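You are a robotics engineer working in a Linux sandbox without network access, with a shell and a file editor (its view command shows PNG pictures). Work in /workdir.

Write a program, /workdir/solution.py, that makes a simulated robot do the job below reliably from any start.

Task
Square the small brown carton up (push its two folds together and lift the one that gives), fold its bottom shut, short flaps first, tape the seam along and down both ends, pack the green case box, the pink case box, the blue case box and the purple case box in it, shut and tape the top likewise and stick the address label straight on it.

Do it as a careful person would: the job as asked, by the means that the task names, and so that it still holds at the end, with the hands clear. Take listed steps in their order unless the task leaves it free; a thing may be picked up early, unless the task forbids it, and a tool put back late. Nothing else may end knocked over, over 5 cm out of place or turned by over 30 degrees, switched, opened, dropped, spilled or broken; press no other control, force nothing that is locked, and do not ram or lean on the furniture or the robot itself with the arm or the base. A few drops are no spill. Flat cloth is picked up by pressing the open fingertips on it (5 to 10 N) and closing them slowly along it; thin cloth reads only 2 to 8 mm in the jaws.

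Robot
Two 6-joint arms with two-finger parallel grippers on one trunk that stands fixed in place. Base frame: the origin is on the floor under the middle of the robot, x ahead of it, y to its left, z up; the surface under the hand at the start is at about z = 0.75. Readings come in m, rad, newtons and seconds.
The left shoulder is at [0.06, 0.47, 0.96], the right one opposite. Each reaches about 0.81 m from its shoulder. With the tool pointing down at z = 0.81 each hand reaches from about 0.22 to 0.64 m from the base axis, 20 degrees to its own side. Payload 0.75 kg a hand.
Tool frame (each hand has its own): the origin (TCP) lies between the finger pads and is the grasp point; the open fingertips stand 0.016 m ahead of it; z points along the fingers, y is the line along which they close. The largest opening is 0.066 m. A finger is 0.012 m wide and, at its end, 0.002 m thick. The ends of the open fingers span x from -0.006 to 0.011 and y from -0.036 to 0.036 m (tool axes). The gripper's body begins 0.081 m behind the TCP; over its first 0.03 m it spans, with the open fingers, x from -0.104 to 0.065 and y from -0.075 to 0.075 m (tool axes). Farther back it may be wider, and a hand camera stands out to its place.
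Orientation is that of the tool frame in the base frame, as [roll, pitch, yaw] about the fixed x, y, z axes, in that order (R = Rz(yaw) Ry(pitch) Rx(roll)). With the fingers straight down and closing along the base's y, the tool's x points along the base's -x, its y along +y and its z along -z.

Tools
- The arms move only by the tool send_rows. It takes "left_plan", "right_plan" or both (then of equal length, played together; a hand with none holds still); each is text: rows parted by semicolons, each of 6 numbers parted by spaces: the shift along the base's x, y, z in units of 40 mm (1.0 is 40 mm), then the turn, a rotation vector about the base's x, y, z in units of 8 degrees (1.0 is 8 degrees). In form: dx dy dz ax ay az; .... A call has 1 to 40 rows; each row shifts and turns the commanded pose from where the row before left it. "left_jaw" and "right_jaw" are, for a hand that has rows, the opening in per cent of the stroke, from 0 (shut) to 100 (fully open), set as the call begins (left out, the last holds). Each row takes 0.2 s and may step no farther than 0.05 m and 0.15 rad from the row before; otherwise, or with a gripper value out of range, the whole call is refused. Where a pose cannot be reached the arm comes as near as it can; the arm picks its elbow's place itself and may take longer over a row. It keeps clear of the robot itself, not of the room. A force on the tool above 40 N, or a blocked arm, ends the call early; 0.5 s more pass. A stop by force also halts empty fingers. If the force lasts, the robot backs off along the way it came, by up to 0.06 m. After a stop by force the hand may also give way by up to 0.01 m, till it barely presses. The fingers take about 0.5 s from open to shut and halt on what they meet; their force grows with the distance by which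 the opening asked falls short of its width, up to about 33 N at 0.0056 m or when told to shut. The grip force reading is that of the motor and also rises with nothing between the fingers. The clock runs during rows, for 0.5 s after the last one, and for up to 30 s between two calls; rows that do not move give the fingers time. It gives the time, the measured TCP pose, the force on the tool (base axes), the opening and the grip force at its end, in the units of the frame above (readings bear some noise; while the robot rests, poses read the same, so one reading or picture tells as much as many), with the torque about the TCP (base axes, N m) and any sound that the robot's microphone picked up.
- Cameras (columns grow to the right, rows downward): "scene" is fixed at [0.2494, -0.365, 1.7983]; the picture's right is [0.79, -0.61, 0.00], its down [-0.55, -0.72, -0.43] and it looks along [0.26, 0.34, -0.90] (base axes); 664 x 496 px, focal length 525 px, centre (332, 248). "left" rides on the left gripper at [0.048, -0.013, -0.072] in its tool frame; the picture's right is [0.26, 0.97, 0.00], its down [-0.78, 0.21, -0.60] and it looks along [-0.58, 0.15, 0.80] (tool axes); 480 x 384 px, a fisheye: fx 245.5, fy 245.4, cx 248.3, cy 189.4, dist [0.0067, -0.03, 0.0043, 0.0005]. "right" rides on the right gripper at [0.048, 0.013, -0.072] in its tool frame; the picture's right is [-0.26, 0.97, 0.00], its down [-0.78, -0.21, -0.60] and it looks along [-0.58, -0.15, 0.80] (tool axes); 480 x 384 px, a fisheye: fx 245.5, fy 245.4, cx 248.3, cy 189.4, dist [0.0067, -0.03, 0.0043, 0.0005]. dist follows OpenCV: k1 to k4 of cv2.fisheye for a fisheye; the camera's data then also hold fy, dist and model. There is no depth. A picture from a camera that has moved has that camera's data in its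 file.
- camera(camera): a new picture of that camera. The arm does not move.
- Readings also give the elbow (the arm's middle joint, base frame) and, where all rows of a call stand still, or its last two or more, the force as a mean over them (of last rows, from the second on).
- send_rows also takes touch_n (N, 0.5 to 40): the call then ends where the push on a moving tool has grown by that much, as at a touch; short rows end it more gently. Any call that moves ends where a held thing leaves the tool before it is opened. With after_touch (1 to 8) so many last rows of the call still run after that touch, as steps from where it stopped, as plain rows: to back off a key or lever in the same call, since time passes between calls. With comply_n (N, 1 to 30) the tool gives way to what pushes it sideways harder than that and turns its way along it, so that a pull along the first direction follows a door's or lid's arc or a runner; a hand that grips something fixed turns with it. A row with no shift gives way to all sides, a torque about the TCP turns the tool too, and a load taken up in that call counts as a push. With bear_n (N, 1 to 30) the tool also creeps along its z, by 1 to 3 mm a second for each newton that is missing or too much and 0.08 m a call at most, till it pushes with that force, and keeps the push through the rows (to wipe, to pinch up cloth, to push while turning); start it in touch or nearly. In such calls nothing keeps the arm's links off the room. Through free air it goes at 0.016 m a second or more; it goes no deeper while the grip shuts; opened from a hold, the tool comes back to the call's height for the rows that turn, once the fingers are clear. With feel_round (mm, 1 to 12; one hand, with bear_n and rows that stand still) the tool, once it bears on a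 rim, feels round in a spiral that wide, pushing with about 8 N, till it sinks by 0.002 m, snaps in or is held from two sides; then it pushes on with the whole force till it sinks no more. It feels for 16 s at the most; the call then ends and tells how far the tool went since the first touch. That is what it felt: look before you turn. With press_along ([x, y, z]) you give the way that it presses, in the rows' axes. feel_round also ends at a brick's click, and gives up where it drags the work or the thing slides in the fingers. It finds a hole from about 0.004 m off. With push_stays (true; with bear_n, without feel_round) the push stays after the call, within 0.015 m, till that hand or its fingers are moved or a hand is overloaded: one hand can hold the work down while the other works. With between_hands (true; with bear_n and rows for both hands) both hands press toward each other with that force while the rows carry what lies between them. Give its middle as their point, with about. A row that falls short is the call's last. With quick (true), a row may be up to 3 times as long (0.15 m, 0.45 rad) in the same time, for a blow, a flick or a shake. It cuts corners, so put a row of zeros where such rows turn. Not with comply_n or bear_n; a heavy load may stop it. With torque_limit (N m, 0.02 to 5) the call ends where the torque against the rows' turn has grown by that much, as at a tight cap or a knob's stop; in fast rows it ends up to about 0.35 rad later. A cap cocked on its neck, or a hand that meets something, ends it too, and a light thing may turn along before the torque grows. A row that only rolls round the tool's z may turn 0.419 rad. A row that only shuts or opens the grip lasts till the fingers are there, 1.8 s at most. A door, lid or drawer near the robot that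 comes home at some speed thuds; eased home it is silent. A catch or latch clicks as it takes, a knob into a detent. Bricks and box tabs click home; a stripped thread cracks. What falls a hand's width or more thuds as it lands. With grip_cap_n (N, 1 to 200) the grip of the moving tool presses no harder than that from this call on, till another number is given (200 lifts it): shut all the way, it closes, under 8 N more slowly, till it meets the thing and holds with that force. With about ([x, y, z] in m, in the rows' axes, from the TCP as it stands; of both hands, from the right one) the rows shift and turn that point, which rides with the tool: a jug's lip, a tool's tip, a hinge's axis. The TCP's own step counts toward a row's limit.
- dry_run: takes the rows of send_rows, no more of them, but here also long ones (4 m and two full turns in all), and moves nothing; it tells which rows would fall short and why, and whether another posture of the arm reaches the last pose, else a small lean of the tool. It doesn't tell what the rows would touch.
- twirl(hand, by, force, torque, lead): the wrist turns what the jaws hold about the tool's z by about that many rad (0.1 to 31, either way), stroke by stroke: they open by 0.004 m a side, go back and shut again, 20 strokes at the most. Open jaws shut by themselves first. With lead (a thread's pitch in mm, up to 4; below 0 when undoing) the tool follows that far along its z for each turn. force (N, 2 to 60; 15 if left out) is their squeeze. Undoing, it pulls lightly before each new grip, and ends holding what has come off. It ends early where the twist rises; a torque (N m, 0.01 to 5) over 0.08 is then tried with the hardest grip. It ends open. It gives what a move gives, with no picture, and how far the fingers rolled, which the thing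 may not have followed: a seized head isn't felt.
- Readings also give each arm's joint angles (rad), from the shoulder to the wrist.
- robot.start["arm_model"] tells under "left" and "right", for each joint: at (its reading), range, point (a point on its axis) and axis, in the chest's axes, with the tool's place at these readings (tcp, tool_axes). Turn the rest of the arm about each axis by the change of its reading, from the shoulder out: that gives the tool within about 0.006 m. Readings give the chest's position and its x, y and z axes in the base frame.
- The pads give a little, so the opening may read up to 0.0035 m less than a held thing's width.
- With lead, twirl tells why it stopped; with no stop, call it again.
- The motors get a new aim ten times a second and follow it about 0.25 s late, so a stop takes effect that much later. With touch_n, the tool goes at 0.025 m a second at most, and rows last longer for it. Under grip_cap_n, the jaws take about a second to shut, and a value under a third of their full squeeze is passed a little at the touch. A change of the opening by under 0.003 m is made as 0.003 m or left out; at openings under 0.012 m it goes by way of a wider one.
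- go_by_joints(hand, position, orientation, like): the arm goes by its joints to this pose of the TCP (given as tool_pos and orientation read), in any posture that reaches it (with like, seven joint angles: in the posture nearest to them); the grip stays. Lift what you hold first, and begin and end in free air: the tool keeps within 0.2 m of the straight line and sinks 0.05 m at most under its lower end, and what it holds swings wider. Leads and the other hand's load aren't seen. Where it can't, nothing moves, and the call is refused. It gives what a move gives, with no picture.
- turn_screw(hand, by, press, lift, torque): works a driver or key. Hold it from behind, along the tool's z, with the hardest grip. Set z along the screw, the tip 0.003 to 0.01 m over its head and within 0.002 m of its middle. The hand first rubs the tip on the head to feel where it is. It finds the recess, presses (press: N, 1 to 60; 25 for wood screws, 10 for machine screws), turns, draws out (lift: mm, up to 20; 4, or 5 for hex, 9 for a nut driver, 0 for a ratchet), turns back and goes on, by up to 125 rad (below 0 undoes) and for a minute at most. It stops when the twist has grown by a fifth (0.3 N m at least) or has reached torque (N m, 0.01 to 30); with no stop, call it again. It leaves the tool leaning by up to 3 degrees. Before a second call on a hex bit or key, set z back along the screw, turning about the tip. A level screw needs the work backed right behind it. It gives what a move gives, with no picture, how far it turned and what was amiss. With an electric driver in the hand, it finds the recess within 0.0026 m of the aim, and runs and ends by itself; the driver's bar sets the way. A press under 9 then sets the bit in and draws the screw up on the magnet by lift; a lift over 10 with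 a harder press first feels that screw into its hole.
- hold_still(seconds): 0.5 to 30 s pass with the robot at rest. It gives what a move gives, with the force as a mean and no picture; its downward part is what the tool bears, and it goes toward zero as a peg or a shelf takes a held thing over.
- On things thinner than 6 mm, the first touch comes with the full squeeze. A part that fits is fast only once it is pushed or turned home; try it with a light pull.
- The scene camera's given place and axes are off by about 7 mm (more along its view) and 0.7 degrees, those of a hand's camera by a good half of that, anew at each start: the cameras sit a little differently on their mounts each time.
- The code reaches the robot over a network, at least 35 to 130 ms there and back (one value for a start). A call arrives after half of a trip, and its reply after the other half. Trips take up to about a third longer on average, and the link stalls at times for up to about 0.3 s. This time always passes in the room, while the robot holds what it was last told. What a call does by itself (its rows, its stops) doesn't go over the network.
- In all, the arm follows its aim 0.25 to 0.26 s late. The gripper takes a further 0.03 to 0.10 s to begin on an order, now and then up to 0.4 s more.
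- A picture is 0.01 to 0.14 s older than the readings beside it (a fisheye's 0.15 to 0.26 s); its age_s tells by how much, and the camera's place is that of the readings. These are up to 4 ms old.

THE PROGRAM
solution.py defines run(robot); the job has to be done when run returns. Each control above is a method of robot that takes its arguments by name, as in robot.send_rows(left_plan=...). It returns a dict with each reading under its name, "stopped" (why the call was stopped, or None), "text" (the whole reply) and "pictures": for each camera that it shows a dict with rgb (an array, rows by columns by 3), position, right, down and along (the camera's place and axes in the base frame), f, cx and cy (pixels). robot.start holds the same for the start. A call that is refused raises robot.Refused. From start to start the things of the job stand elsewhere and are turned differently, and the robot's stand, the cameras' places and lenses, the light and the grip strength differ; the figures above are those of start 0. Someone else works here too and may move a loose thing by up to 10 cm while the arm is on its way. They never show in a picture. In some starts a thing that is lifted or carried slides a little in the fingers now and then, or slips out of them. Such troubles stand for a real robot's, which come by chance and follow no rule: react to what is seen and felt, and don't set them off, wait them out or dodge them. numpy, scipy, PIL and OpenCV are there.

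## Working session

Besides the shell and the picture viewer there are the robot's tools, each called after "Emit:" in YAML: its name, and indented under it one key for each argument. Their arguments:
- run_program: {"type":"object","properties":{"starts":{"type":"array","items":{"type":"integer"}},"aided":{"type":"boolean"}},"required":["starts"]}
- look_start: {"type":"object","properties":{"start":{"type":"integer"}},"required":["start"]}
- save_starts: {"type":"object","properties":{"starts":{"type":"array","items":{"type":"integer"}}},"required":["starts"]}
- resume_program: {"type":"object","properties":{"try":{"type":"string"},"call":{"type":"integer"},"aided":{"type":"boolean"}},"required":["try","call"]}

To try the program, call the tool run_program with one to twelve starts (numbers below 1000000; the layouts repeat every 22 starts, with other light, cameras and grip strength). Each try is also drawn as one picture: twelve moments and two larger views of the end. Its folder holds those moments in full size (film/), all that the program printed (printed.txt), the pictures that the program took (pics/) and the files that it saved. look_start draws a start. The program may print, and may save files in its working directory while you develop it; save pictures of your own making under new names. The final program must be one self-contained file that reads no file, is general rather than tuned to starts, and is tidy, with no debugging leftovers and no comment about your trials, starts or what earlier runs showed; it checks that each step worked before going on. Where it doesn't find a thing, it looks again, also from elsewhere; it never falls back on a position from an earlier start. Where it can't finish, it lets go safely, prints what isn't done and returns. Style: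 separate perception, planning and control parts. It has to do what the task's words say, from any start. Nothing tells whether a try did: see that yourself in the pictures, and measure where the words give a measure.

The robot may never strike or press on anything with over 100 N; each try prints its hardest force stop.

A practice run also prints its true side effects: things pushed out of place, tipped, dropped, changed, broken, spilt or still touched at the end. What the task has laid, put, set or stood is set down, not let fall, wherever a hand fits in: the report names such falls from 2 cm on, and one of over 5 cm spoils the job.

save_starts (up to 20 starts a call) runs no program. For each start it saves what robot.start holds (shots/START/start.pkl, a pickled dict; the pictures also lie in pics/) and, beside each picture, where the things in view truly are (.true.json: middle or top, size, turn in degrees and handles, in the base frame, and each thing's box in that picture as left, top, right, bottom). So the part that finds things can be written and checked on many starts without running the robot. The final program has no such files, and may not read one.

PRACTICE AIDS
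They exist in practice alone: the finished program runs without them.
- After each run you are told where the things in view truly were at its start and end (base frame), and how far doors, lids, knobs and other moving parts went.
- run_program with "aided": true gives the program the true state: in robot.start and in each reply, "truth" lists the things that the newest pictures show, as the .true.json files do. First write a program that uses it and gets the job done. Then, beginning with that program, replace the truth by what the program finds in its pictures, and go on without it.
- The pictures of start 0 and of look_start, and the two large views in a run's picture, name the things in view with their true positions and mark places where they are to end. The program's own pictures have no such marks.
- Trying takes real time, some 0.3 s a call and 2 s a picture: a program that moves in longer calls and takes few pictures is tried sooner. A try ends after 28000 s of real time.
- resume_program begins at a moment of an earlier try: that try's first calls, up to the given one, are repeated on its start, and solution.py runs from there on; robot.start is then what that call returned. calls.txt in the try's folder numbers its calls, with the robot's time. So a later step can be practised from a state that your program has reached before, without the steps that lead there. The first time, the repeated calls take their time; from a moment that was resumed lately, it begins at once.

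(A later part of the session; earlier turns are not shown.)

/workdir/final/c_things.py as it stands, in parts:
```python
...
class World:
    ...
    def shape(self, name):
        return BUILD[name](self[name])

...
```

View /workdir/view/a.png

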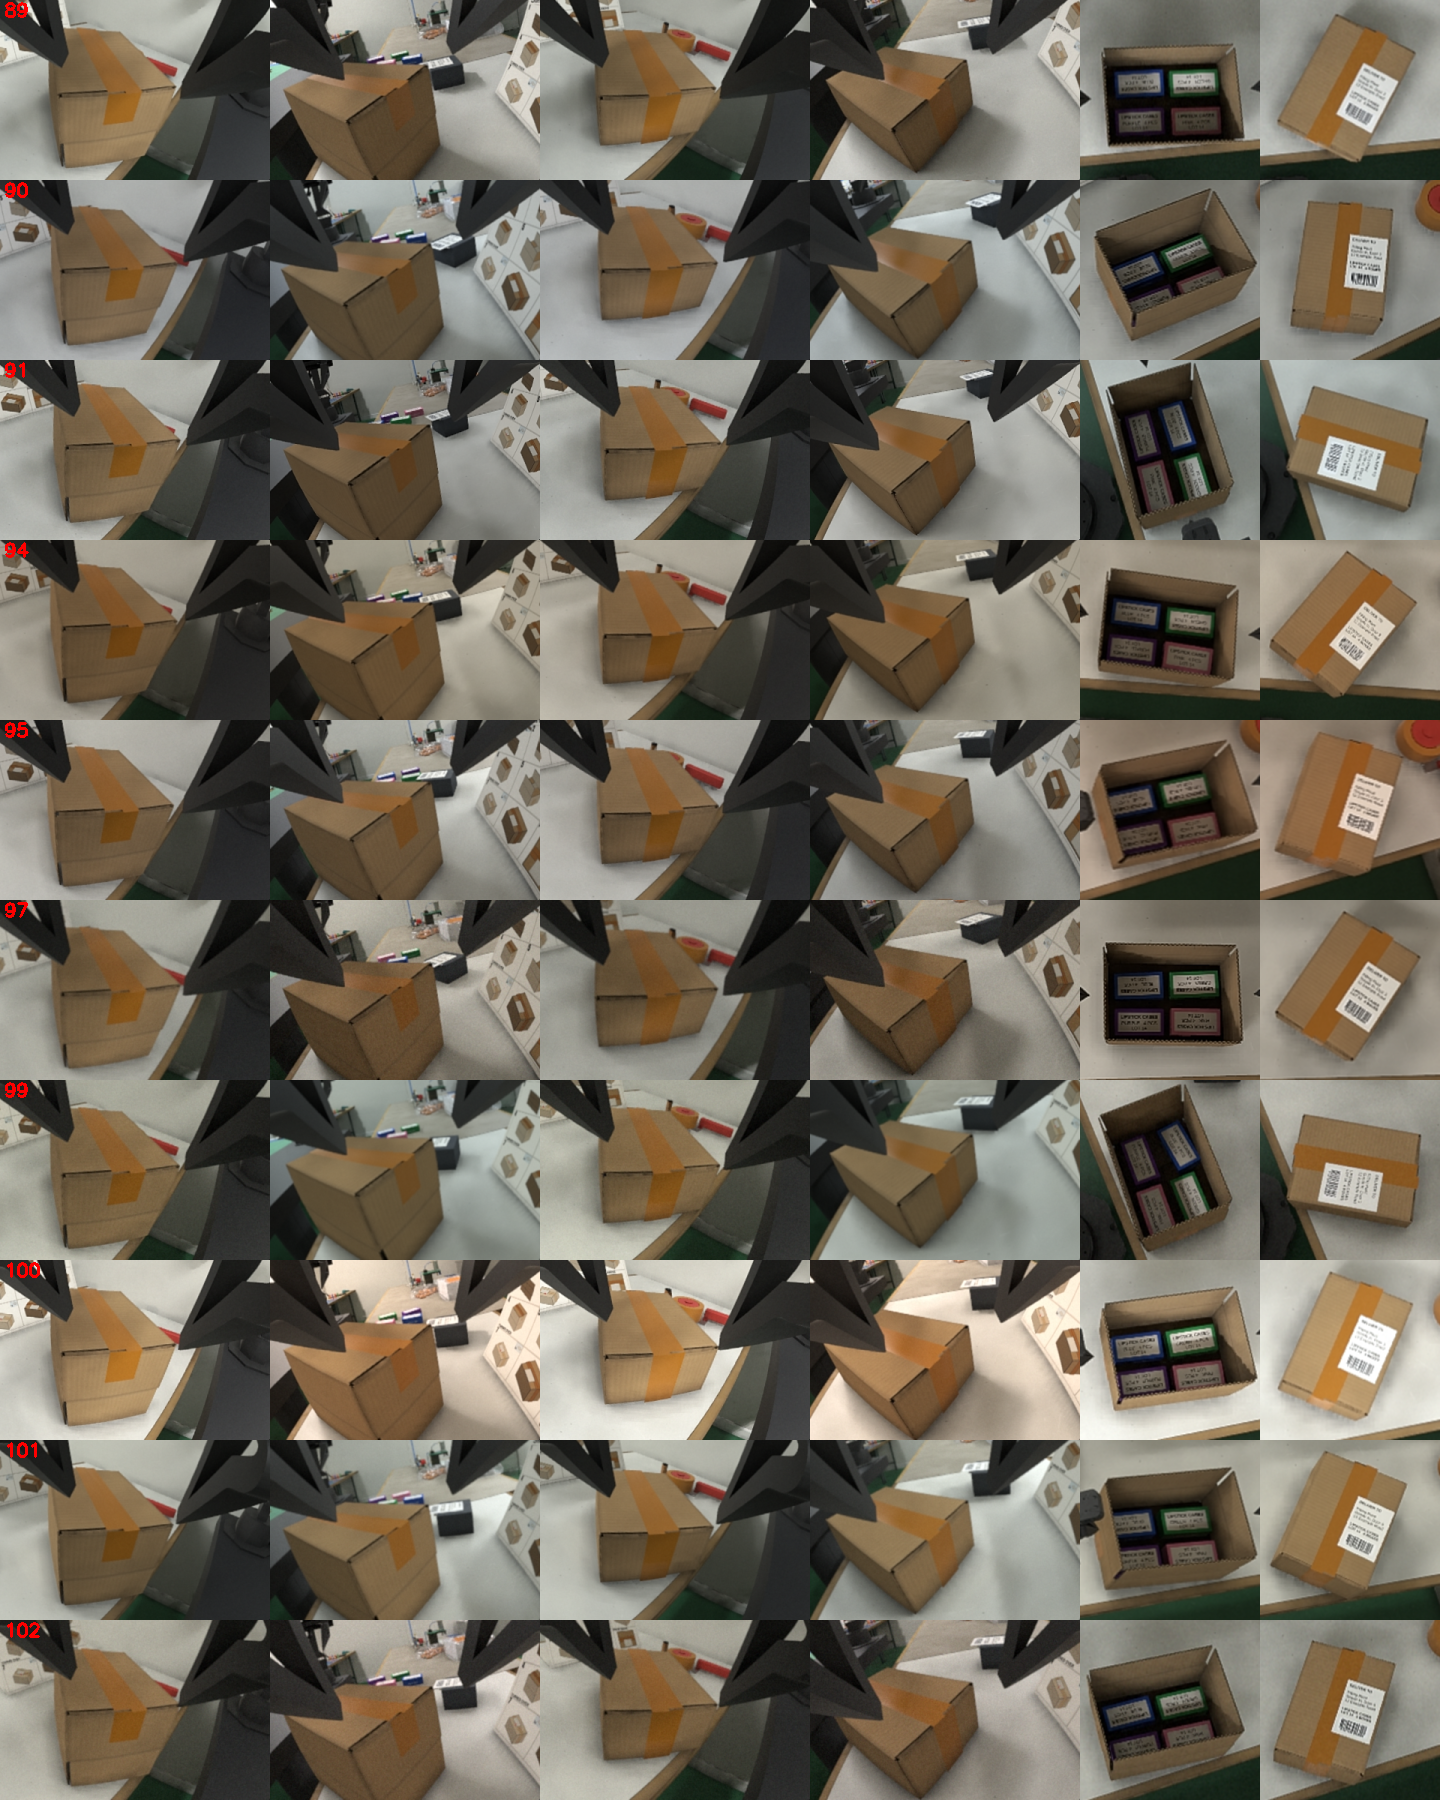

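```bash
cd /workdir; cat final/h_erecting.py; grep -n -A12 "slide_to_flip #" runs/125_start89/log.txt | cut -c1-220 | head -40; grep -n -A14 "slide_to_flip #" runs/125_start97/log.txt | cut -c1-220 | head -40
```

```text
# ======================================================================================
# The steps: squaring the carton up, standing it on end, sliding it and turning it over
# ======================================================================================

FOLDING_STATION = (0.408, -0.11, -4.0)
PACKING_STATION = (0.405, 0.05, 0.0)
TAPING_STATION = (0.435, -0.16, 55.0)
CORNER_JAWS = 0.040
# While the carton is squared up: angles of its end walls, and how far each hand leans at them.
STOP_LEANS = ((45, 55, 65, 74, 80), (24, 30, 36, 44, 50))
LIFTER_LEANS = ((38, 45, 55, 65, 74, 80, 88), (5, 0, -8, -18, -25, -30, -32))
FINGER_FLANK = np.array([-0.00916, 0, 0.005])
FLAT_DOUBT = carton_doubt(place=0.004, yaw=1.5)
TUBE_DOUBT = carton_doubt(place=0.012, yaw=4, shear=6, upper=2, lower=2)
STANDING_DOUBT = carton_doubt(place=0.012, yaw=4, shear=3, upper=2, lower=2)


class Erecting(Skill):
    """Brings the carton into shape and into place."""

    def room_for(self, cartons):
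        """How near the other things come to the carton in any of those states."""
        others = Shape.joined([self.world.shape(name) for name in self.scout.lying - {'carton'}])
        return min(others.distance(corners(carton.shape)).min() for carton in cartons)

    @staticmethod
    def opened(flat, angle, shift=0.0):
        """The lying carton with its end walls at that angle to the table, the wall under it shifted along."""
        slide = flat.along * (HALF_WIDTH * (-sin(flat.shear) - cos(angle)) + shift)
        return flat.but(place=(flat.middle + slide)[:2], shear=angle - 90)

    def _shift(self, flat):
        """How far the carton is slid along as it opens, for the right hand to reach over it."""
        return min(0.0, -0.14 - self.opened(flat, 90).middle[1])

    def _squaring_cost(self, flat):
        states = [flat] + [self.opened(flat, angle, self._shift(flat)) for angle in (60, 90, 135)]
        right_tip = flat.middle - flat.along * 0.23
        gun = self.world.shape('gun').distance(right_tip[None] + Z * 0.02)[0]
        return (max(0, 1 - self.room_for(states) / 0.025) * 4 + max(0, 1 - gun / 0.05) * 4 + abs(flat.yaw) / 12
                + abs(flat.middle[0] - 0.42) / 0.04 + max(0, abs(flat.middle[1] + 0.19) - 0.04) / 0.04)

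    def better_place(self):
        """The flat carton where both hands reach it and it has room to open, unless it lies about as well now."""
        flat = self.carton
        goals = [flat.but(place=(x, y), yaw=0) for x in (0.385, 0.40, 0.42) for y in np.arange(-0.28, -0.05, 0.03)]
        goal = min(goals, key=lambda g: self._squaring_cost(g) + 3 * norm(g.middle - flat.middle))
        better = self._squaring_cost(flat) > self._squaring_cost(goal) + 0.8
        return goal if better and norm(goal.middle - flat.middle) > 0.01 else None

    def place_flat(self):
        self.scout.park('left')
        self.scout.locate('carton', FLAT_DOUBT)
        flat, goal = self.carton, self.better_place()
        if goal:
            spot = np.r_[(flat.middle - flat.along * 0.02)[:2], TABLE + 2 * CARD]
            dragged = self.drag('right', 'carton', spot, np.r_[goal.middle[:2], 0], 9, 0.05)
            self.world.expect('carton', dragged, FLAT_DOUBT)
            self.scout.park('right')
            self.scout.locate('carton', FLAT_DOUBT * 4)

    def square(self):
        """The left fingers stop the fold that lies on the table while the right ones push the other fold toward
        it and lift it. The walls are then bent well past upright, so that they spring back to square."""
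        body, flat = self.body, self.carton
        shift, along = self._shift(flat), flat.along
        first = 2 if flat.is_flat else 90 + flat.shear
        felt = dict.fromkeys(HANDS, 0.0)

        def foot(offset):
            return np.r_[self.opened(self.carton, 90).middle[:2], TABLE] + along * offset

        def stop(angle, moved=0.0, height=0.0):
            lean = np.interp(angle, *STOP_LEANS)
            axes = frame(-flat.up * 0.18 - along * sin(lean) - Z * cos(lean), -flat.up)
            return with_tip(foot(HALF_LENGTH + 0.006 + moved + felt['left']) + Z * height, axes)

        def lifter(angle, moved=0.0, height=0.0, lean=None):
            lean = np.interp(angle, *LIFTER_LEANS) if lean is None else lean
            fold = foot(moved + felt['right'] - HALF_LENGTH - 2 * HALF_WIDTH * cos(angle))
            axes = frame(along * sin(lean) - Z * cos(lean) - flat.up * np.interp(angle, (25, 90), (0, 0.25)), flat.up)
            return fold + Z * (0.005 + 2 * HALF_WIDTH * sin(angle) + height) - axes @ FINGER_FLANK, axes

        def both(angle, force, stop_press=10.0, press=0.0, share=0.0, height=0.0):
            """At that angle of the end walls: the squeeze, how hard each hand presses down, the share of the shift."""
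            angle = max(angle, first)
            left = (*stop(angle, shift * share, 0.003 * (share > 0)), -along * force - Z * stop_press)
            return left, (*lifter(angle, shift * share, height), along * force - Z * press)

        def go(*steps, speed=0.05):
            body.move(speed, 25, left=[left for left, _ in steps], right=[right for _, right in steps])

        def outside(height):
            return {'left': stop(first, 0.008, height), 'right': lifter(first, -0.008, height)}

        for hand in HANDS:
            body.approach(hand, lambda: [outside(0.05)[hand], outside(0.015)[hand]], [(0,)], 0)
        self.refine(FLAT_DOUBT, 'left', 'right', 'scene')
        body.move(**outside(0.012))
        body.settle(*HANDS)
        body.move(0.02, **{hand: (*pose, -2 * Z) for hand, pose in outside(0).items()})
        if flat.is_flat:
            go(both(2, 7, 2, 2), speed=0.02)
            felt = {hand: arm.lag @ along for hand, arm in self.arms.items()}
            go(both(2, 12, 10, 1), both(5, 16), both(9, 18), both(14, 20), both(20, 20), both(27, 14), speed=0.035)
            go(both(38, 9, 4))
            if self.arms['right'].lag @ along > 0.006:
                raise Trouble('the fold did not give')
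        else:
            go(both(first, 3, 4), both(27, 6, 4), both(38, 6, 4), speed=0.035)
        go(both(45, 7, 0, 0, 0.45), both(55, 6, 0, 0, 1), both(65, 5, 0, 2, 1), both(74, 4, 0, 4, 1),
           both(80, 3, 0, 6, 1, -0.002), both(88, 3, 0, 10, 1, -0.004))
        away = stop(90, shift + 0.03, 0.015)
        body.move(left=[away, shifted(away, along * 0.09 + Z * 0.05)])
        over = [(*lifter(angle, shift, -0.004), along * 3 - Z * 10) for angle in (97, 105, 113, 120, 128, 137)]
        body.move(0.04, right=over, rest=7)
        back = ((130, 0, -30), (118, 0, -30), (105, 0, -28), (95, 0.002, -20), (84, 0.01, -10))
        body.move(0.025, right=[lifter(angle, shift, height, lean) for angle, height, lean in back])
        body.move(right=shifted(self.arms['right'].wanted, -along * 0.04 + Z * 0.05))
        self.scout.verify(self.opened(self.carton, 90, shift), TUBE_DOUBT)

    def stand_up(self):
        """Pinches the topmost bottom flap, lifts the carton by it and swings it upright about its far lower edge."""
        body, tube, arm = self.body, self.carton, self.arms['right']
        goal = self.station(tube.but(roll=0, shear=0), FOLDING_STATION)
        foot = goal.at(0, HALF_WIDTH + 0.002, -LONG_RIM - FLAP)
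        to_pinch = np.array([0.174, 0, 0.105 + LONG_RIM + FLAP])

        def make(yaw, flip, last_bend):
            def hand(place, carton_yaw, roll, bend):
                return place, rz(carton_yaw) @ ry(roll + bend) @ rx(yaw) @ frame(-Z, flip * X)

            start = self.carton.at(0, -0.087, 0.105)
            hanging = foot + rz(goal.yaw) @ ry(-38) @ to_pinch + Z * 0.012
            poses = []
            for share in np.linspace(0, 1, 5):
                place = start + (hanging - start) * [share, share, min(1, 1.2 * share)]
                poses.append(hand(place, tube.yaw + (goal.yaw - tube.yaw) * share, 52 * share - 90, 12 * (1 - share)))
            for share in np.linspace(0, 1, 5):
                place = foot + rz(goal.yaw) @ ry(38 * share - 38) @ (to_pinch - X * 0.05 * sin(last_bend * share))
                poses.append(hand(place - Z * 0.002, goal.yaw, 38 * share - 38, -last_bend * share))
            return [backed(poses[0], 0.075), *poses, backed(poses[-1], 0.065)]

        options = [(abs(yaw - 25) / 40 + bend / 15, yaw, flip, bend)
                   for yaw in (15, 25, 35, 45) for flip in (1, -1) for bend in (0, 8, 16)]
        arguments = body.approach('right', make, options, 0.046, without=['carton'])
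        self.refine(TUBE_DOUBT / 3, 'right', 'scene')
        poses = make(*arguments)
        body.move(right=poses[:2])
        body.settle('right')
        body.move(jaws={'right': 0}, grip=10, rest=1.4)
        body.move(0.06, 17, right=poses[2:-1], rest=0.4)
        body.move(jaws={'right': 0.05}, rest=0.6)
        body.move(right=poses[-1], grip=200)
        self.scout.verify(goal, STANDING_DOUBT)

    def station(self, carton, wish):
        """The carton at that station (x, y, yaw), or as near to it as other things allow."""
        tried = [carton.but(place=(wish[0] + dx, wish[1] + dy), yaw=wish[2])
                 for dx in (0, -0.015) for dy in (0, -0.02, -0.04, 0.02, 0.04)]
        return min(tried, key=lambda c: max(0, 0.03 - self.room_for([c])) * 4 + norm(c.middle[:2] - wish[:2]))

    def stands_at(self, wish):
        now, goal = self.carton, self.station(self.carton, wish)
        return norm(goal.middle - now.middle) < 0.014 and abs(goal.yaw - now.yaw) < 5

    def slide(self, wish):
        """Takes the standing carton between both hands and slides it to the station."""
        self.scout.examine(self.doubt)
        if not self.stands_at(wish):
            self._slide(self.station(self.carton, wish))
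            self.scout.examine(self.doubt)

    def _carry(self, goal, stages, holds, options, opening):
        """Both hands take the carton through the stages: each a share of the way to the goal, a lift, a gap between
        fingers and card, and a squeeze. `holds(hand, carton, gap, *option)` gives a hand's pose and way of pushing."""
        body, chosen = self.body, {}

        def states(start):
            turned = np.r_[np.ones(5), np.zeros(9)] * (goal.numbers - start.numbers)
            return [Carton(start.numbers + turned * share).but(lift=lift) for share, lift, _, _ in stages]

        def way(hand, cartons, *option):
            held = [holds(hand, carton, gap, *option) for carton, (_, _, gap, _) in zip(cartons, stages)]
            return [(*pose, push * force) for (pose, push), (*_, force) in zip(held, stages)]

        cartons = states(self.carton)
        for hand in HANDS:
            make = functools.partial(way, hand, cartons)
            fit = clear_options(hand, make, options(hand), [carton.shape for carton in cartons], opening, 0.002, 0.02)
            chosen[hand] = body.approach(hand, make, fit, opening, without=['carton', OTHER[hand]])
        self.confirm()
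        body.settle(*HANDS)
        ways = {hand: way(hand, states(self.carton), *chosen[hand]) for hand in HANDS}
        body.move(0.03, **{hand: poses[1] for hand, poses in ways.items()}, rest=0.4)
        body.move(0.04, 18, **{hand: poses[2:-2] for hand, poses in ways.items()})
        body.move(0.02, **{hand: poses[-2:] for hand, poses in ways.items()})
        goal = goal.but(upper=90).turned_over() if goal.roll else goal
        self.world.expect('carton', goal.numbers, self.world.doubt('carton'))
        self.scout.park(*HANDS)

    @staticmethod
    def _clasp(hand, carton, gap, roll, pitch):
        """Both open fingertips on an end wall. They grip card only if they stand nearly square on it."""
        out = carton.along * SIDE[hand]
        axes = rz(carton.yaw) @ ry(carton.roll) @ pointing(-Y * SIDE[hand], pitch * cos(carton.roll), roll)
        to_open_end = 0.022 * (1 if carton.upper.sum() < carton.lower.sum() else -1)
        return with_tip(carton.at(SIDE[hand] * (HALF_LENGTH + CARD + gap), 0, to_open_end), axes), -out

    @staticmethod
    def _corner(hand, carton, gap, bearing, follow, pitch, roll):
        """The half-open jaws astride an upright corner: the left far one or the right near one."""
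        normals = SIDE[hand] * np.array([carton.along, -carton.near])
        corner = carton.at(0, 0, 0.025 * (carton.lower.min() > 45)) + np.array([END, HALF_WIDTH + CARD]) @ normals
        axes = pointing(rz(bearing + follow * carton.yaw) @ Y * -SIDE[hand], pitch, roll)
        for normal in normals:
            outer = np.sign(axes[:, 1] @ normal) * CORNER_JAWS / 2
            corner = corner + normal * (gap - min(axes @ [x, outer, 0] @ normal for x in (-0.006, 0.011)))
        return with_tip(corner, axes), level(carton.middle - corner)

    def _slide(self, goal):
        """A carton that is turned far is beyond a clasp and is taken by its corners, if flaps keep it square."""
        now = self.carton
        stages = [(0, 0, 0.018, 0), *[(share, 0, 0, 7) for share in (0, 0.25, 0.5, 0.75, 1, 1)], (1, 0, 0.018, 0)]
        loose = max(now.upper.max(), now.lower.max()) < 45
        clasps = [(0, roll, 7) for roll in (0, 30, -30)]
        if loose or max(abs(now.yaw), abs(goal.yaw)) < 20:
            try:
                return self._carry(goal, stages, self._clasp, lambda hand: clasps, WIDE)
            except NoRoom:
                if loose:
                    raise

        def options(hand):
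            for option in itertools.product(range(-50, 11, 10), (1, 0.7), (25, 35, 45, 55), (0, 20, 40, 60)):
                across = [self._corner(hand, carton, 0, *option)[0][1][:, 1] @ carton.out[:2].T
                          for carton in (now, goal)]
                skew = max(abs(heading(v * np.sign(v[0])) - 45) for v in across)
                if skew < 24:
                    yield (skew / 20 + abs(option[3]) / 80 + (option[2] > 45) / 2, *option)

        self._carry(goal, stages, self._corner, options, CORNER_JAWS)

    def turn_over(self):
        """Clasps the end walls between both hands' open fingertips, lifts the carton and rolls it half round."""
        self.scout.examine(self.doubt)
        now = self.carton
        goal = self.station(now, PACKING_STATION).but(roll=-180 if now.roll < 0 else 180)
        shares = np.linspace(0, 1, 13)
        high = TABLE + math.hypot(LONG_RIM + FLAP, HALF_WIDTH + CARD) + 0.015
        lifts = [high - now.but(roll=now.roll + share * (goal.roll - now.roll)).middle[2] for share in shares]
        stages = [(0, 0, 0.02, 0), (0, 0, 0, 9), *[(share, lift, 0, 9) for share, lift in zip(shares, lifts)],
                  (1, 0.008, 0, 9), (1, -0.002, 0, 9), (1, -0.002, 0.02, 0)]
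        options = [(abs(pitch) / 10, roll, pitch) for roll in range(-180, 180, 30) for pitch in (0, 6)]
        self._carry(goal, stages, self._clasp, lambda hand: options, WIDE)
        self.scout.verify(self.carton, self.doubt)

58:== slide_to_flip #451 t872
59-   recognised 1 1 [ 0.4   0.05  0.    2.27  0.    1.   90.   90.   90.   90.  ]
60-   at #479 verify:1542 < turn_over:2210
61-   #479 
62-    est [405  50 804] yaw 0.0 roll 0 sh 2.6 up [ 1 -2  0 -1]
63-Trouble at "flip": the carton has not come out as it should
64-== flip #480 t936
65-   recognised 1 1 [ 0.4   0.05  0.    2.3   0.    0.94 90.   90.   90.   90.  ]
66-   recognised 1 3 [ 0.4   0.05  0.    1.72  0.    2.02 90.24 92.03 89.74 89.77]
67-    est [398  53 885] yaw 1.9 roll 0 sh 2.0 up [90 92 90 90]
68-== recover #493 t962
69-   recognised 3 1 [ 0.38  0.05  0.   -1.66 90.    1.1  90.   90.   90.   90.  ]
70-   at #522 verify:1542 < turn_over:2210
53:== slide_to_flip #422 t763
54-   recognised 1 1 [ 0.4   0.05  0.    2.51  0.    1.12 87.59 90.   90.   82.55]
55-   at #450 verify:1542 < turn_over:2210
56-   #450 
57-    est [405  50 804] yaw 0.0 roll 0 sh 2.5 up [-1 -1 -1  1]
58-Trouble at "flip": the carton has not come out as it should
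59-== flip #451 t824
60-   recognised 1 1 [ 0.4   0.05  0.    2.49  0.    1.13 87.59 90.   90.   82.66]
61-   recognised 1 3 [ 0.4   0.05  0.    2.27  0.    1.78 86.07 92.45 91.07 90.65]
62-    est [401  54 886] yaw 2.3 roll 0 sh 1.8 up [86 92 91 91]
63-== recover #464 t850
64-   recognised 1 1 [ 0.4   0.05  0.    5.01  0.   -2.52 87.92 86.37 90.   87.87]
65-   at #493 verify:1542 < turn_over:2210
66-   #493 
67-    est [405  50 804] yaw 0.0 roll 0 sh -2.0 up [-1 -1 -1  1]
```

```bash
cd /workdir; sed -n '/^45[2-9] \|^4[6-9][0-9] /p' runs/125_start89/calls.txt | cut -c1-110 | head -32; cat tools/pc.py | head -30; grep -n "def verify" -A16 final/f_looking.py; grep -n "def examine" -A22 final/f_looking.py
```

```text
452 872.9 s camera
453 874.4 s send_rows
454 875.4 s send_rows
455 875.5 s camera
456 876.7 s send_rows
457 877.7 s send_rows
458 877.8 s camera
459 881.8 s send_rows
460 883.3 s go_by_joints
461 887.3 s send_rows
462 890.3 s send_rows
463 891.8 s go_by_joints
464 894.9 s send_rows
465 895.0 s camera
466 896.4 s send_rows
467 897.2 s send_rows
468 899.1 s send_rows
469 908.0 s send_rows
470 916.6 s send_rows
471 917.5 s send_rows
472 919.8 s send_rows
473 924.1 s send_rows
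474 925.6 s go_by_joints
475 928.7 s send_rows
476 931.4 s send_rows
477 932.9 s go_by_joints
478 935.9 s send_rows
479 936.1 s camera
480 937.7 s camera
481 939.3 s send_rows
482 941.0 s send_rows
483 941.1 s camera
"""pc.py RUN cols scale call... : pictures nearest to those call numbers -> view/a.png"""
import sys,glob,os,cv2,numpy as np
d=glob.glob('/workdir/runs/%s*'%sys.argv[1])[0]; cols=int(sys.argv[2]); sc=float(sys.argv[3])
cam=[int(l.split()[0]) for l in open(d+'/calls.txt') if l.split()[0].isdigit() and 'camera' in l]
pics=sorted([f for f in glob.glob(d+'/pics/*.png') if not os.path.basename(f).startswith('000')],key=lambda f:int(os.path.basename(f).split('_')[0]))
cam=cam[-len(pics):]; ims=[]
for n in sys.argv[4:]:
    k=int(np.argmin(np.abs(np.array(cam)-int(n)))); im=cv2.resize(cv2.imread(pics[k]),None,fx=sc,fy=sc,interpolation=cv2.INTER_AREA if sc<1 else cv2.INTER_CUBIC); cv2.putText(im,str(cam[k]),(4,14),0,.5,(0,0,255),1); ims.append(im)
h=max(i.shape[0] for i in ims); w=max(i.shape[1] for i in ims); ims=[np.pad(i,((0,h-i.shape[0]),(0,w-i.shape[1]),(0,0))) for i in ims]
ims+=[ims[0]*0]*(-len(ims)%cols); cv2.imwrite('/workdir/view/a.png',np.vstack([np.hstack(ims[i:i+cols]) for i in range(0,len(ims),cols)]))
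113:    def verify(self, expected, doubt):
114-        """Takes the hands off the carton and makes sure from above that it is in the expected state, and where."""
115-        self.world.expect('carton', expected.numbers, doubt)
116-        self.park(*HANDS)
117-        best, fitted = self.world.recognise([self.body.view('scene')], expected.after_mishap(), 0.015)
118-        if np.abs(fitted[best].numbers - expected.numbers).max() > 25:
119-            raise Trouble('the carton has not come out as it should')
120-        self.locate('carton', doubt)
121-
122-    def take_stock(self):
123-        """After trouble: finds out where the carton is and in what state."""
124-        self.park(*HANDS)
125-        world, doubt = self.world, carton_doubt(place=0.008, yaw=3)
126-        states = Carton(world['carton']).after_mishap()
127-        views = [self.body.view('scene')]
128-        best, fitted = world.recognise(views, states, 0.04)
129-        world.expect('carton', fitted[best].numbers, doubt)
108:    def examine(self, doubt):
109-        """Finds the carton from above, and then looks at it from the sides. Gives the views."""
110-        self.locate('carton', np.maximum(doubt, carton_doubt(place=0.025, yaw=6)))
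111-        return [self.view] + self._from_sides()
112-
113-    def verify(self, expected, doubt):
114-        """Takes the hands off the carton and makes sure from above that it is in the expected state, and where."""
115-        self.world.expect('carton', expected.numbers, doubt)
116-        self.park(*HANDS)
117-        best, fitted = self.world.recognise([self.body.view('scene')], expected.after_mishap(), 0.015)
118-        if np.abs(fitted[best].numbers - expected.numbers).max() > 25:
119-            raise Trouble('the carton has not come out as it should')
120-        self.locate('carton', doubt)
121-
122-    def take_stock(self):
123-        """After trouble: finds out where the carton is and in what state."""
124-        self.park(*HANDS)
125-        world, doubt = self.world, carton_doubt(place=0.008, yaw=3)
126-        states = Carton(world['carton']).after_mishap()
127-        views = [self.body.view('scene')]
128-        best, fitted = world.recognise(views, states, 0.04)
129-        world.expect('carton', fitted[best].numbers, doubt)
130-        states = [state.but(place=found.middle[:2], yaw=found.yaw) for state, found in zip(states, fitted)]
```

```bash
cd /workdir; python3 - <<'E'
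import subprocess,cv2,numpy as np
out=[]
for run,calls in (('125_start89',(465,479,508,522)),('125_start97',(436,450,479,493))):
    subprocess.run(['python3','tools/pc.py',run,'4','1']+[str(c) for c in calls]); im=cv2.imread('view/a.png')
    w=im.shape[1]//4
    out.append(np.hstack([im[60:400,i*w+130:i*w+490] for i in range(4)]))
cv2.imwrite('view/a.png',np.vstack(out))
E
```

```text
(no output)
```

View /workdir/view/a.png

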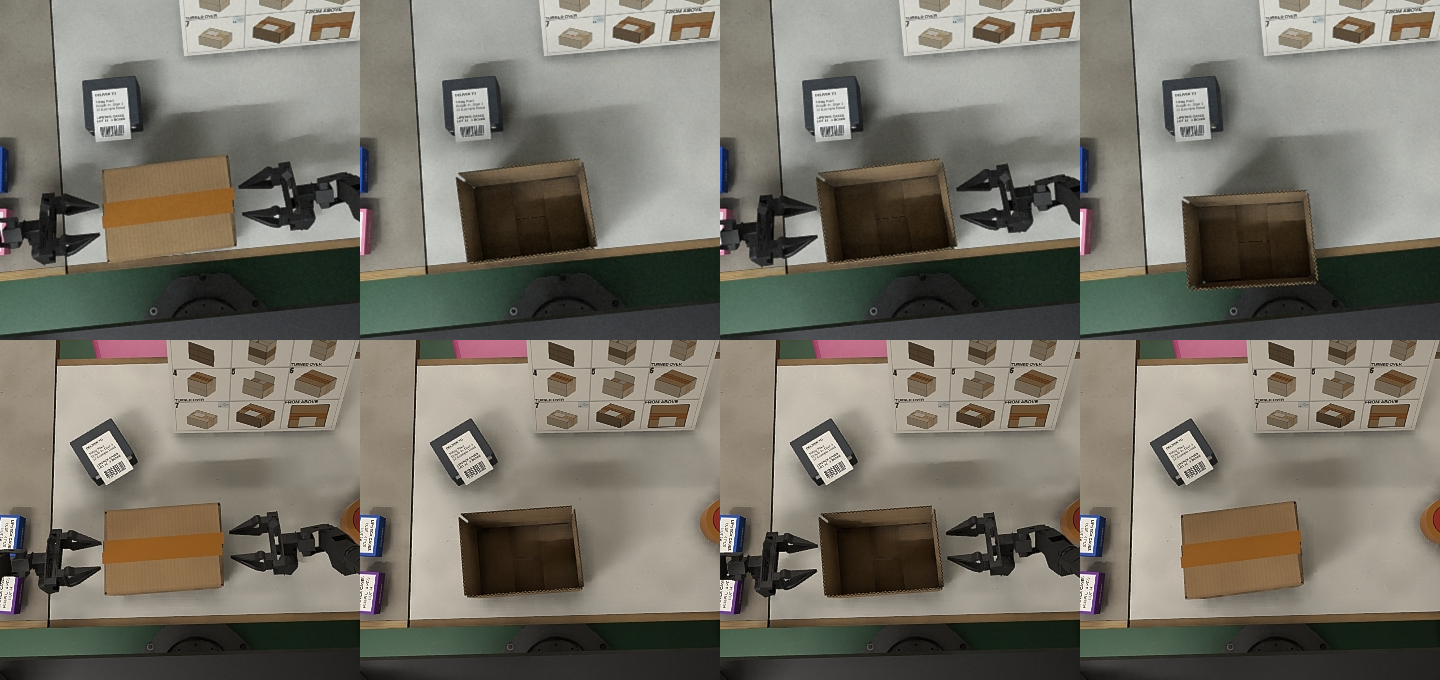

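```bash
cd /workdir; cat final/c_things.py
```

```text
# ---- The things of the job; the numbers of each begin with x, y, height and yaw ----------

CARD = 0.0035
HALF_LENGTH, HALF_WIDTH = 0.120, 0.085
LONG_RIM, SHORT_RIM = 0.0505, 0.047
FLAP = 0.085
TOP, END = LONG_RIM + CARD, HALF_LENGTH + CARD
LEFT, NEAR, RIGHT, FAR = range(4)
CARTON_NUMBERS = {'place': [0, 1], 'lift': 2, 'yaw': 3, 'roll': 4, 'shear': 5, 'upper': [6, 7, 8, 9],
                  'short': [6, 8], 'long': [7, 9], 'lower': [10, 11, 12, 13]}
FLAT_CARTON = [0, 0, 0, 0, -90, -88] + [0] * 8
FOLDS = ((0, 0, 0), (40, 0, 0), (78, 0, 0), (87, 20, 0), (87, 45, 0), (87, 54, 25), (88, 54, 54), (90, 90, 90))
BOX = np.array([0.100, 0.054, 0.038])
COLOURS = ('green', 'pink', 'blue', 'purple')
LABEL = np.array([0.114, 0.076])
LABEL_ON_FEEDER = np.array([-0.026, 0.0, 0.0752])
PINCH_DEPTH = 0.013


class Carton:
    """The carton, from x, y, lift, yaw, roll, shear and the angles of its four upper and four lower flaps.

    At roll 0 it stands on an end, its long way along the yawed y axis. At roll -90 it lies on a long wall with
    the 'upper' flaps toward the robot. Shear is 0 when it is square and -88 when it is flat. A flap is at 0 in
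    line with its wall and at 90 when shut. The lowest point is `lift` above the table."""

    def __init__(self, numbers):
        self.numbers = np.array(numbers, float)
        x, y, lift, self.yaw, self.roll, self.shear = self.numbers[:6]
        self.upper, self.lower = self.numbers[6:10], self.numbers[10:]
        self.along, self.near, self.up = (rz(self.yaw) @ ry(self.roll) @ np.column_stack([Y, -X, Z])).T
        side, end = self.along, self.near * cos(self.shear) - self.along * sin(self.shear)
        end_out = self.along * cos(self.shear) + self.near * sin(self.shear)
        walls = np.array([side * HALF_LENGTH, end * HALF_WIDTH, -side * HALF_LENGTH, -end * HALF_WIDTH])
        out, halves = np.array([end_out, self.near, -end_out, -self.near]), np.roll(walls, -1, 0)
        rims = np.array([[SHORT_RIM], [LONG_RIM]] * 2) * self.up
        panels = [np.stack([walls - halves - rims + out * CARD / 2, 2 * halves, 2 * rims], 1)]
        halves = halves * (1 - 0.003 / np.linalg.norm(halves, axis=1, keepdims=True))
        for way, angles in ((1, self.upper), (-1, self.lower)):
            c, s = np.cos(np.radians(angles))[:, None], np.sin(np.radians(angles))[:, None]
            corner = walls - halves + way * rims + (out * c + way * self.up * s) * CARD / 2
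            panels.append(np.stack([corner, 2 * halves, FLAP * (way * self.up * c - out * s)], 1))
        shape = Shape(np.concatenate(panels), ['card'] * 12, [CARD] * 12)
        heights = shape.panels[:, :, 2]
        lowest = (heights[:, 0] + np.minimum(heights[:, 1:], 0).sum(1) - np.abs(shape.normals[:, 2]) * CARD / 2).min()
        self.middle = np.array([x, y, TABLE + lift - lowest])
        self.shape = shape.placed(self.middle, np.eye(3))
        self.hinges, self.out = self.middle + walls + rims, out

    @property
    def is_flat(self):
        return self.shear < -80

    def at(self, along, near, up):
        return self.middle + self.along * along + self.near * near + self.up * up

    def on_flap(self, flap, angle, radius, gap=0.0):
        """The point over the middle of an upper flap's outer face, were it at that angle, and the face's normal."""
        normal = self.out[flap] * cos(angle) + self.up * sin(angle)
        outward = self.up * cos(angle) - self.out[flap] * sin(angle)
        return self.hinges[flap] + radius * outward + (CARD + gap) * normal, normal

    def but(self, **changes):
        """The same carton with some of its numbers changed."""
        numbers = self.numbers.copy()
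        for name, value in changes.items():
            numbers[CARTON_NUMBERS[name]] = value
        return Carton(numbers)

    def turned_over(self):
        return self.but(roll=0, shear=-self.shear, upper=self.lower[[0, 3, 2, 1]], lower=self.upper[[0, 3, 2, 1]])

    def after_mishap(self):
        """This state, and the others in which a step that went wrong may have left it."""
        states = [self]
        if self.numbers[6:].max() < 20:
            states += [self.but(roll=-90, shear=shear) for shear in (-88, -70, -50, -25, 0)]
            states.append(self.but(roll=0, shear=0))
        for shut in (self, self.turned_over()):
            if shut.upper.min() > 85 and shut.lower.max() < 20:
                states += [shut.but(roll=roll) for roll in (0, -90, 90)] + [shut.turned_over()]
        if not self.roll:
            states += [self.but(upper=(short, near, short, far)) for short, near, far in FOLDS]
        return states


def carton_doubt(**doubts):
    doubt = np.zeros(14)
    for name, value in doubts.items():
        doubt[CARTON_NUMBERS[name]] = value
    return doubt


def carton_shape(numbers):
    return Carton(numbers).shape


def rigid_pose(numbers):
    """The pose of a rigid thing, from x, y, z, yaw, pitch and roll."""
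    return np.array(numbers[:3]), rz(numbers[3]) @ ry(numbers[4]) @ rx(numbers[5])


def rigid_numbers(pose):
    return np.r_[pose[0], Rotation.from_matrix(pose[1]).as_euler('ZYX', degrees=True)]


def rigid(shape):
    return lambda numbers: shape.placed(*rigid_pose(numbers))


def box_size(width):
    """A box's frame has x along its length; its seventh number is its width, which tells what side it lies on."""
    return np.array([BOX[0], width, BOX[1] + BOX[2] - width])


def box_shape(colour, numbers):
    return Shape.block((0, 0, 0), box_size(numbers[6]), colour).placed(*rigid_pose(numbers))


def resting_box(x, y, yaw, width, pitch=0):
    """The numbers of a box on the table; at pitch 90 it stands on end."""
    return np.array([x, y, TABLE + box_size(width)[0 if pitch else 2] / 2, yaw, pitch, 0, width])


# The tape gun's frame has its origin in the roller; the handle lies along -x, and the tape runs under -y.
GUN_ROLL = np.array([-0.105, 0.0595, 0.0])
GUN_HANDLE = np.array([-0.230, 0.034, 0.0])
GUN_HEIGHT = TABLE + 0.029
GUN = Shape.joined([Shape.drum(GUN_ROLL, 0.054, 0.048, 'tape', 18), Shape.drum(GUN_ROLL, 0.038, 0.050, 'red'),
                    Shape.block(GUN_HANDLE, (0.127, 0.019, 0.029), 'red'),
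                    Shape.drum((0, 0, 0), 0.0115, 0.052, 'dark', 8)])
LABEL_SHAPE = Shape([([*-LABEL / 2, 0], LABEL[0] * X, LABEL[1] * Y)], ['white'], [0])
FEEDER = Shape.joined([Shape.block((0.0045, 0, 0.0368), (0.107, 0.118, 0.0736), 'slate'),
                       LABEL_SHAPE.placed(LABEL_ON_FEEDER, np.eye(3))])
BUILD = {'carton': carton_shape, 'gun': rigid(GUN), 'feeder': rigid(FEEDER),
         **{colour: functools.partial(box_shape, colour) for colour in COLOURS}}


def hanging_label():
    """The label as it droops from the fingers that pinch its end."""
    strips = [ry(slope) @ X * LABEL[0] / 6 for slope in (16, 24, 30, 36, 40, 43)]
    first = np.array([*-LABEL / 2, 0]) + (X - unit(strips[0])) * PINCH_DEPTH
    panels = [(first + sum(strips[:k]), strip, LABEL[1] * Y) for k, strip in enumerate(strips)]
    return Shape(panels, ['white'] * 6, [0] * 6)


def fit_held(view, shape, pose, pivot, doubt, backdrop=None):
    """The pose of a held thing as a hand's camera shows it, or None. It may have shifted and turned about the
    pivot as far as `doubt` tells (both in its own frame); most of all it may have swung about its y.
    A backdrop is a shape whose place is known, against which the view is set right."""
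    def moved(numbers):
        axes = turn(np.radians(numbers[3:]))
        return pose[0] + pose[1] @ (pivot + numbers[:3] - axes @ pivot), pose[1] @ axes

    models = {'held': (lambda numbers: shape.placed(*moved(numbers)), np.zeros(6), np.arange(6))}
    if backdrop is not None:
        models['backdrop'] = (lambda _: backdrop, [], np.arange(0))
    covariance = np.diag(np.r_[PICTURE_DOUBT[view.camera] * (0.33 if backdrop is None else 1.5), doubt] ** 2)
    reaches = (26, 18, 12, 8, 5, 4) if backdrop is None else (12, 8, 5, 3, 3)
    fits = [Fit(view, models, np.zeros(12), covariance, reaches, np.r_[np.zeros(9), Y * swing * doubt[4]])
            for swing in (0, -1, 1)]
    best = max(fits, key=lambda fit: fit.match('held') * fit.agreed['held'])
    return moved(best.numbers('held')) if best.agreed['held'] >= 12 and best.match('held') > 0.2 else None


def filled(view, shape):
    """The share of a red or yellowish shape's picture, as far as no finger hides it, that has such a hue."""
    pixels = np.indices(view.light.shape)[::-1, ::8, ::8].reshape(2, -1).T
    pixels = pixels[view.shows(pixels) & (view.read(view.like('dark'), pixels) < 0.5)]
    pixels = pixels[shape.cast(view.pose()[0], view.rays(pixels))[1] >= 0]
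    return (view.read(view.hue, pixels) @ [1, -1] > 0.2).mean()


def label_pose(feeder):
    return compose(rigid_pose(feeder), (LABEL_ON_FEEDER, np.eye(3)))


def label_on_feeder(view, feeder):
    """Tells whether the view shows the label on the feeder's dark top."""
    place, axes = label_pose(feeder)
    spots = [(x, y, 0) for x in np.linspace(0, 0.045, 10) for y in np.linspace(-0.03, 0.03, 13)]
    return view.read(view.like('white'), view.project(place + np.array(spots) @ axes.T)).mean() > 0.3


def box_inside(view, carton, colour):
    """Where in the open carton (along, near) a view from above shows that box, or None."""
    spots = np.array(list(itertools.product(np.arange(-0.114, 0.115, 0.004), np.arange(-0.08, 0.081, 0.004))))
    points = carton.at(0, 0, BOX[2] - SHORT_RIM) + spots @ [carton.along, carton.near]
    place, pixels = view.pose()[0], view.project(points)
    far = np.linalg.norm(points - place, axis=1)
    unhidden = view.shows(pixels) & (carton.shape.cast(place, (points - place) / far[:, None])[0] > far)
    found = spots[unhidden & (view.read(view.like(colour), pixels) > 0.5)]
    return found.mean(0) if len(found) >= 25 else None


def tape_on(view, carton, face):
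    """How much tape the view shows on the carton's top or on an end wall (LEFT, RIGHT): the share of the seam that
    it covers, or how far it reaches down. None if the place is hidden. Tape is what differs from the card beside it."""
    if face == 'top':
        line = np.array([carton.at(along, 0, TOP) for along in np.arange(-0.11, 0.111, 0.004)])
        normal = carton.up
    else:
        normal, depths = carton.out[face], np.arange(0.010, 0.085, 0.002)
        line = carton.hinges[face] + normal * CARD + carton.up * (TOP - SHORT_RIM - depths[:, None])
    across = np.array([-0.044, -0.036, 0.036, 0.044, *np.linspace(-0.017, 0.017, 8)])[:, None] * carton.near
    pixels = view.project(line[:, None] + across)
    usable = (view.shows(pixels) & (view.read(view.like('dark'), pixels) < 0.5)).all(1)
    usable &= view.read(view.like('card'), pixels[:, :4]).mean(1) > 0.4
    if unit(view.pose()[0] - line.mean(0)) @ normal < 0.25 or usable.mean() < 0.7:
        return None
    hue, light = view.read(view.hue, pixels[usable]), view.read(view.light, pixels[usable])
    contrast = (np.linalg.norm(hue[:, 4:].mean(1) - hue[:, :4].mean(1), axis=1)
                + np.maximum(0, np.log(light[:, 4:].mean(1) / light[:, :4].max(1))))
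    if face == 'top':
        return (contrast > 0.15).mean()
    bare = contrast < max(0.13, 0.45 * np.median(contrast[:8]))
    return np.r_[0, depths[usable]][np.r_[bare[:-1] & bare[1:], bare[-1], True].argmax()]


# ---- What is known -----------------------------------------------------------------------

# A wall stands to the right, no nearer than this, and at least so far beyond the tape gun.
NEAREST_WALL, WALL_BEYOND_GUN = -0.61, 0.18
JOINT_DOUBT = np.radians([1.2, 0.7, 0.9, 3.0, 2.0, 3.0])
JOINT_DRIFT = math.radians(0.05)
MOUNT_DOUBT = np.r_[np.radians([0.45] * 3), [0.004] * 3]
SCENE_DOUBT = np.r_[np.radians([0.7] * 3), [0.009] * 3]
PICTURE_DOUBT = {'left': np.r_[np.radians([0.3] * 3), [0.0015] * 3],
                 'scene': np.r_[np.radians([0.03] * 3), [0.0005] * 3]}
PICTURE_DOUBT['right'] = PICTURE_DOUBT['left']
HEAD_START = 80


class World:
    """One estimate, as a Kalman filter, of the joints' offsets, the cameras' mounts and the things' numbers."""

    def __init__(self):
        self.mean, self.covariance = np.zeros(0), np.zeros((0, 0))
        self.slots, self.things, self.whites, self.rim, self.fallen, self.wall = {}, {}, {}, None, set(), NEAREST_WALL
        self._add('scene', np.zeros(6), SCENE_DOUBT)
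        for hand in HANDS:
            self._add(hand, np.zeros(12), np.r_[JOINT_DOUBT, MOUNT_DOUBT])

    def _add(self, name, values, doubt):
        self.slots[name] = len(self.mean) + np.arange(len(values))
        self.mean = np.r_[self.mean, values]
        self.covariance = block_diag(self.covariance, np.diag(np.square(doubt)))

    def forget(self, name):
        if self.things.pop(name, None):
            kept = np.delete(np.arange(len(self.mean)), self.slots.pop(name))
            self.mean, self.covariance = self.mean[kept], self.covariance[np.ix_(kept, kept)]
            self.slots = {other: np.searchsorted(kept, slot) for other, slot in self.slots.items()}

    def expect(self, name, numbers, doubt):
        """Sets a thing's numbers anew, each with how far it may be off (0: not at all)."""
        self.forget(name)
        free = np.flatnonzero(doubt)
        self.things[name] = (np.array(numbers, float), free)
        self._add(name, np.array(numbers, float)[free], np.array(doubt, float)[free])

    def __contains__(self, name):
        return name in self.things

    def __getitem__(self, name):
        numbers, free = self.things[name]
        numbers = numbers.copy()
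        numbers[free] = self.mean[self.slots[name]]
        return numbers

    def doubt(self, name):
        numbers, free = self.things[name]
        doubt = np.zeros(len(numbers))
        doubt[free] = np.sqrt(np.diag(self.covariance)[self.slots[name]])
        return doubt

    def shape(self, name):
        return BUILD[name](self[name])

    def offsets(self, hand):
        """What has to be added to an arm's joint readings."""
        return self.mean[self.slots[hand][:6]]

    def unsure(self, hand):
        """The greatest doubt, in degrees, that is left about an arm's offsets."""
        return math.degrees(math.sqrt(np.diag(self.covariance)[self.slots[hand][:6]].max()))

    def view(self, camera, picture, joints=None):
        """The picture at the camera's estimated pose. Its `lever` tells how that pose hangs on the estimate."""
        u, _, vt = np.linalg.svd(np.column_stack([picture['right'], picture['down'], picture['along']]))
        place, axes, own = np.array(picture['position'], float), u @ vt, self.mean[self.slots[camera]]
        if camera == 'scene':
            place, axes, lever = place + own[3:], turn(own[:3]) @ axes, np.eye(6)
        else:
            read_at, read_axes = fk(camera, joints)
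            (at, tool), points, joint_axes = chain(camera, joints + own[:6])
            place = at + tool @ (read_axes.T @ (place - read_at) + own[9:])
            axes = tool @ turn(own[6:9]) @ read_axes.T @ axes
            lever = np.hstack([np.vstack([joint_axes.T, np.cross(joint_axes, place - points).T]),
                               block_diag(tool, tool)])
        view = View(picture, (place, axes), self.whites.get(camera))
        view.camera, view.lever = camera, lever
        self.whites[camera] = view.white
        if camera == 'scene':
            self.rim = table_rim(view) if self.rim is None else self.rim
            view.discount(self.rim)
        return view

    def _fit(self, view, names, reaches=None, start=None):
        """A fit of those things to the view; also how its unknowns hang on the estimate, and their covariance."""
        link = np.zeros((6, len(self.mean)))
        link[:, self.slots[view.camera]] = view.lever
        slots = np.concatenate([self.slots[name] for name in names])
        link = np.vstack([link, np.eye(len(self.mean))[slots]])
        covariance = link @ self.covariance @ link.T
        covariance[:6, :6] += np.diag(PICTURE_DOUBT[view.camera] ** 2)
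        if reaches is None:
            pixels_off = view.focal[0] * math.sqrt(np.trace(covariance[:3, :3]))
            unsure = pixels_off > 6 or max(self.doubt(name)[4:].max() for name in names) > 3.5
            reaches = ((24, 16) if unsure else ()) + (12, 8, 5, 3, 3)
        mean = np.r_[np.zeros(6), self.mean[slots]]
        models = {name: (BUILD[name], self[name], self.things[name][1]) for name in names}
        state = np.concatenate([view.fix] + [(start or {}).get(n, self[n])[self.things[n][1]] for n in names])
        return Fit(view, models, mean, covariance, reaches, state), link, covariance

    def _take(self, fit, link, before):
        gain = self.covariance @ link.T @ np.linalg.inv(before)
        self.mean = self.mean + gain @ (fit.state - fit.mean)
        self.covariance = self.covariance - gain @ (before - fit.covariance) @ gain.T

    def _slid(self, view, name):
        """The thing's numbers, with its place and yaw searched for as widely as they are in doubt."""
        numbers, doubt, shape = self[name], self.doubt(name), self.shape(name)
        middle = np.r_[numbers[:2], shape.panels[:, 0, 2].mean()]
        if doubt[:2].max() > min(0.007, 0.025 * norm(middle - view.pose()[0])):
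            numbers[[0, 1, 3]] += slide_to_fit(view, shape, middle, 2.5 * doubt[:2].max(), min(90, 2.5 * doubt[3]))
        return numbers

    def learn(self, view):
        """Takes in a view. Gives for each thing True (seen), False (not where it should be) or None (hidden)."""
        verdict, names = {}, list(self.things)
        if view.camera in HANDS:
            self.covariance[self.slots[view.camera][:6], self.slots[view.camera][:6]] += JOINT_DRIFT ** 2
        start = {name: self._slid(view, name) for name in names}
        while names:
            fit, link, before = self._fit(view, names, start=start)
            doubtful = [name for name in names if fit.match(name) < 0.5 and fit.shown[name]]
            if not doubtful:
                verdict.update({name: fit.agreed[name] >= 14 or None for name in names})
                self._take(fit, link, before)
                view.fix = fit.state[:6].copy()
                break
            if max(fit.agreed[name] * (name not in doubtful) for name in names) < 40:
                doubtful = [min(doubtful, key=fit.match)]
            verdict.update({name: False if fit.shown[name] >= 20 else None for name in doubtful})
            names = [name for name in names if name not in doubtful]
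        return verdict

    def best_guess(self, view, name, guesses, doubt):
        """Fits each guess at a thing's numbers to the view; gives the best numbers, or None if none will do."""
        trial, best, numbers = copy.deepcopy(self), 0.0, None
        for guess in guesses:
            trial.expect(name, guess, doubt)
            fit = trial._fit(view, [name], (10, 6, 4, 3), {name: trial._slid(view, name)})[0]
            score = fit.match(name) ** 3 * fit.agreed[name]
            if score > best and fit.match(name) > 0.65 and fit.agreed[name] >= 20:
                best, numbers = score, fit.numbers(name)
        return numbers

    def recognise(self, views, states, spread):
        """Fits each state of the carton to the views, letting its place be off by about `spread`. Gives the best
        one's index, and all of them as they were fitted. The first state is taken to be the likeliest."""
        merits, fitted = np.r_[HEAD_START, np.zeros(len(states) - 1)], []
        for k, state in enumerate(states):
            trial, lying = copy.deepcopy(self), bool(state.roll)
            trial.expect('carton', state.numbers,
                         carton_doubt(place=spread, yaw=400 * spread, shear=3 + 5 * lying, upper=8 * (not lying)))
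            for view in views:
                fit, link, before = trial._fit(view, ['carton'], start={'carton': trial._slid(view, 'carton')})
                trial._take(fit, link, before)
                merits[k] += fit.merit
            fitted.append(Carton(trial['carton']))
        return merits.argmax(), fitted

    def find(self, view, name):
        """Looks all over a view for a thing that lies on the table. Tells whether it was found."""
        if name == 'carton':
            last = Carton(self[name] if name in self else FLAT_CARTON)
            doubt = np.maximum(carton_doubt(place=0.04, yaw=14), self.doubt(name) if name in self else 0)
            guesses = [last.but(place=at[:2], yaw=last.yaw + swing).numbers for swing in (0, -50, 50)
                       for at in patches(view, 'card', last.middle[2], 0.20, 1)]
        elif name == 'gun':
            doubt = [0.007, 0.007, 0, 10, 0, 0]
            guesses = [[*(at - rz(yaw) @ GUN_ROLL)[:2], GUN_HEIGHT, yaw, 0, 0] for yaw in range(0, 360, 20)
                       for at in patches(view, 'tape', TABLE + 0.05, 0.08, 1, 'red')]
        elif name == 'feeder':
            doubt = [0.018, 0.018, 0, 10, 0, 0]
            guesses = [[*at[:2], TABLE, yaw, 0, 0] for at in patches(view, 'slate', TABLE + 0.07, 0.10, 5, 'white')
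                       for yaw in (-20, 20)]
        else:
            doubt = [0.016, 0.016, 0, 40, 0, 0]
            guesses = [resting_box(*at[:2], 0, BOX[1]) for at in patches(view, name, TABLE + 0.035, 0.06, 3, 'white')]
            if name in self.fallen:
                doubt[2] = 0.005
                guesses += [resting_box(*at[:2], *side) for side in ((0, BOX[1], 0), (0, BOX[2], 0), (180, BOX[1], 90))
                            for at in patches(view, name, resting_box(0, 0, *side)[2], 0.06, 2)]
        numbers = self.best_guess(view, name, guesses, doubt)
        if numbers is not None:
            self.expect(name, numbers, doubt)
        return numbers is not None
```

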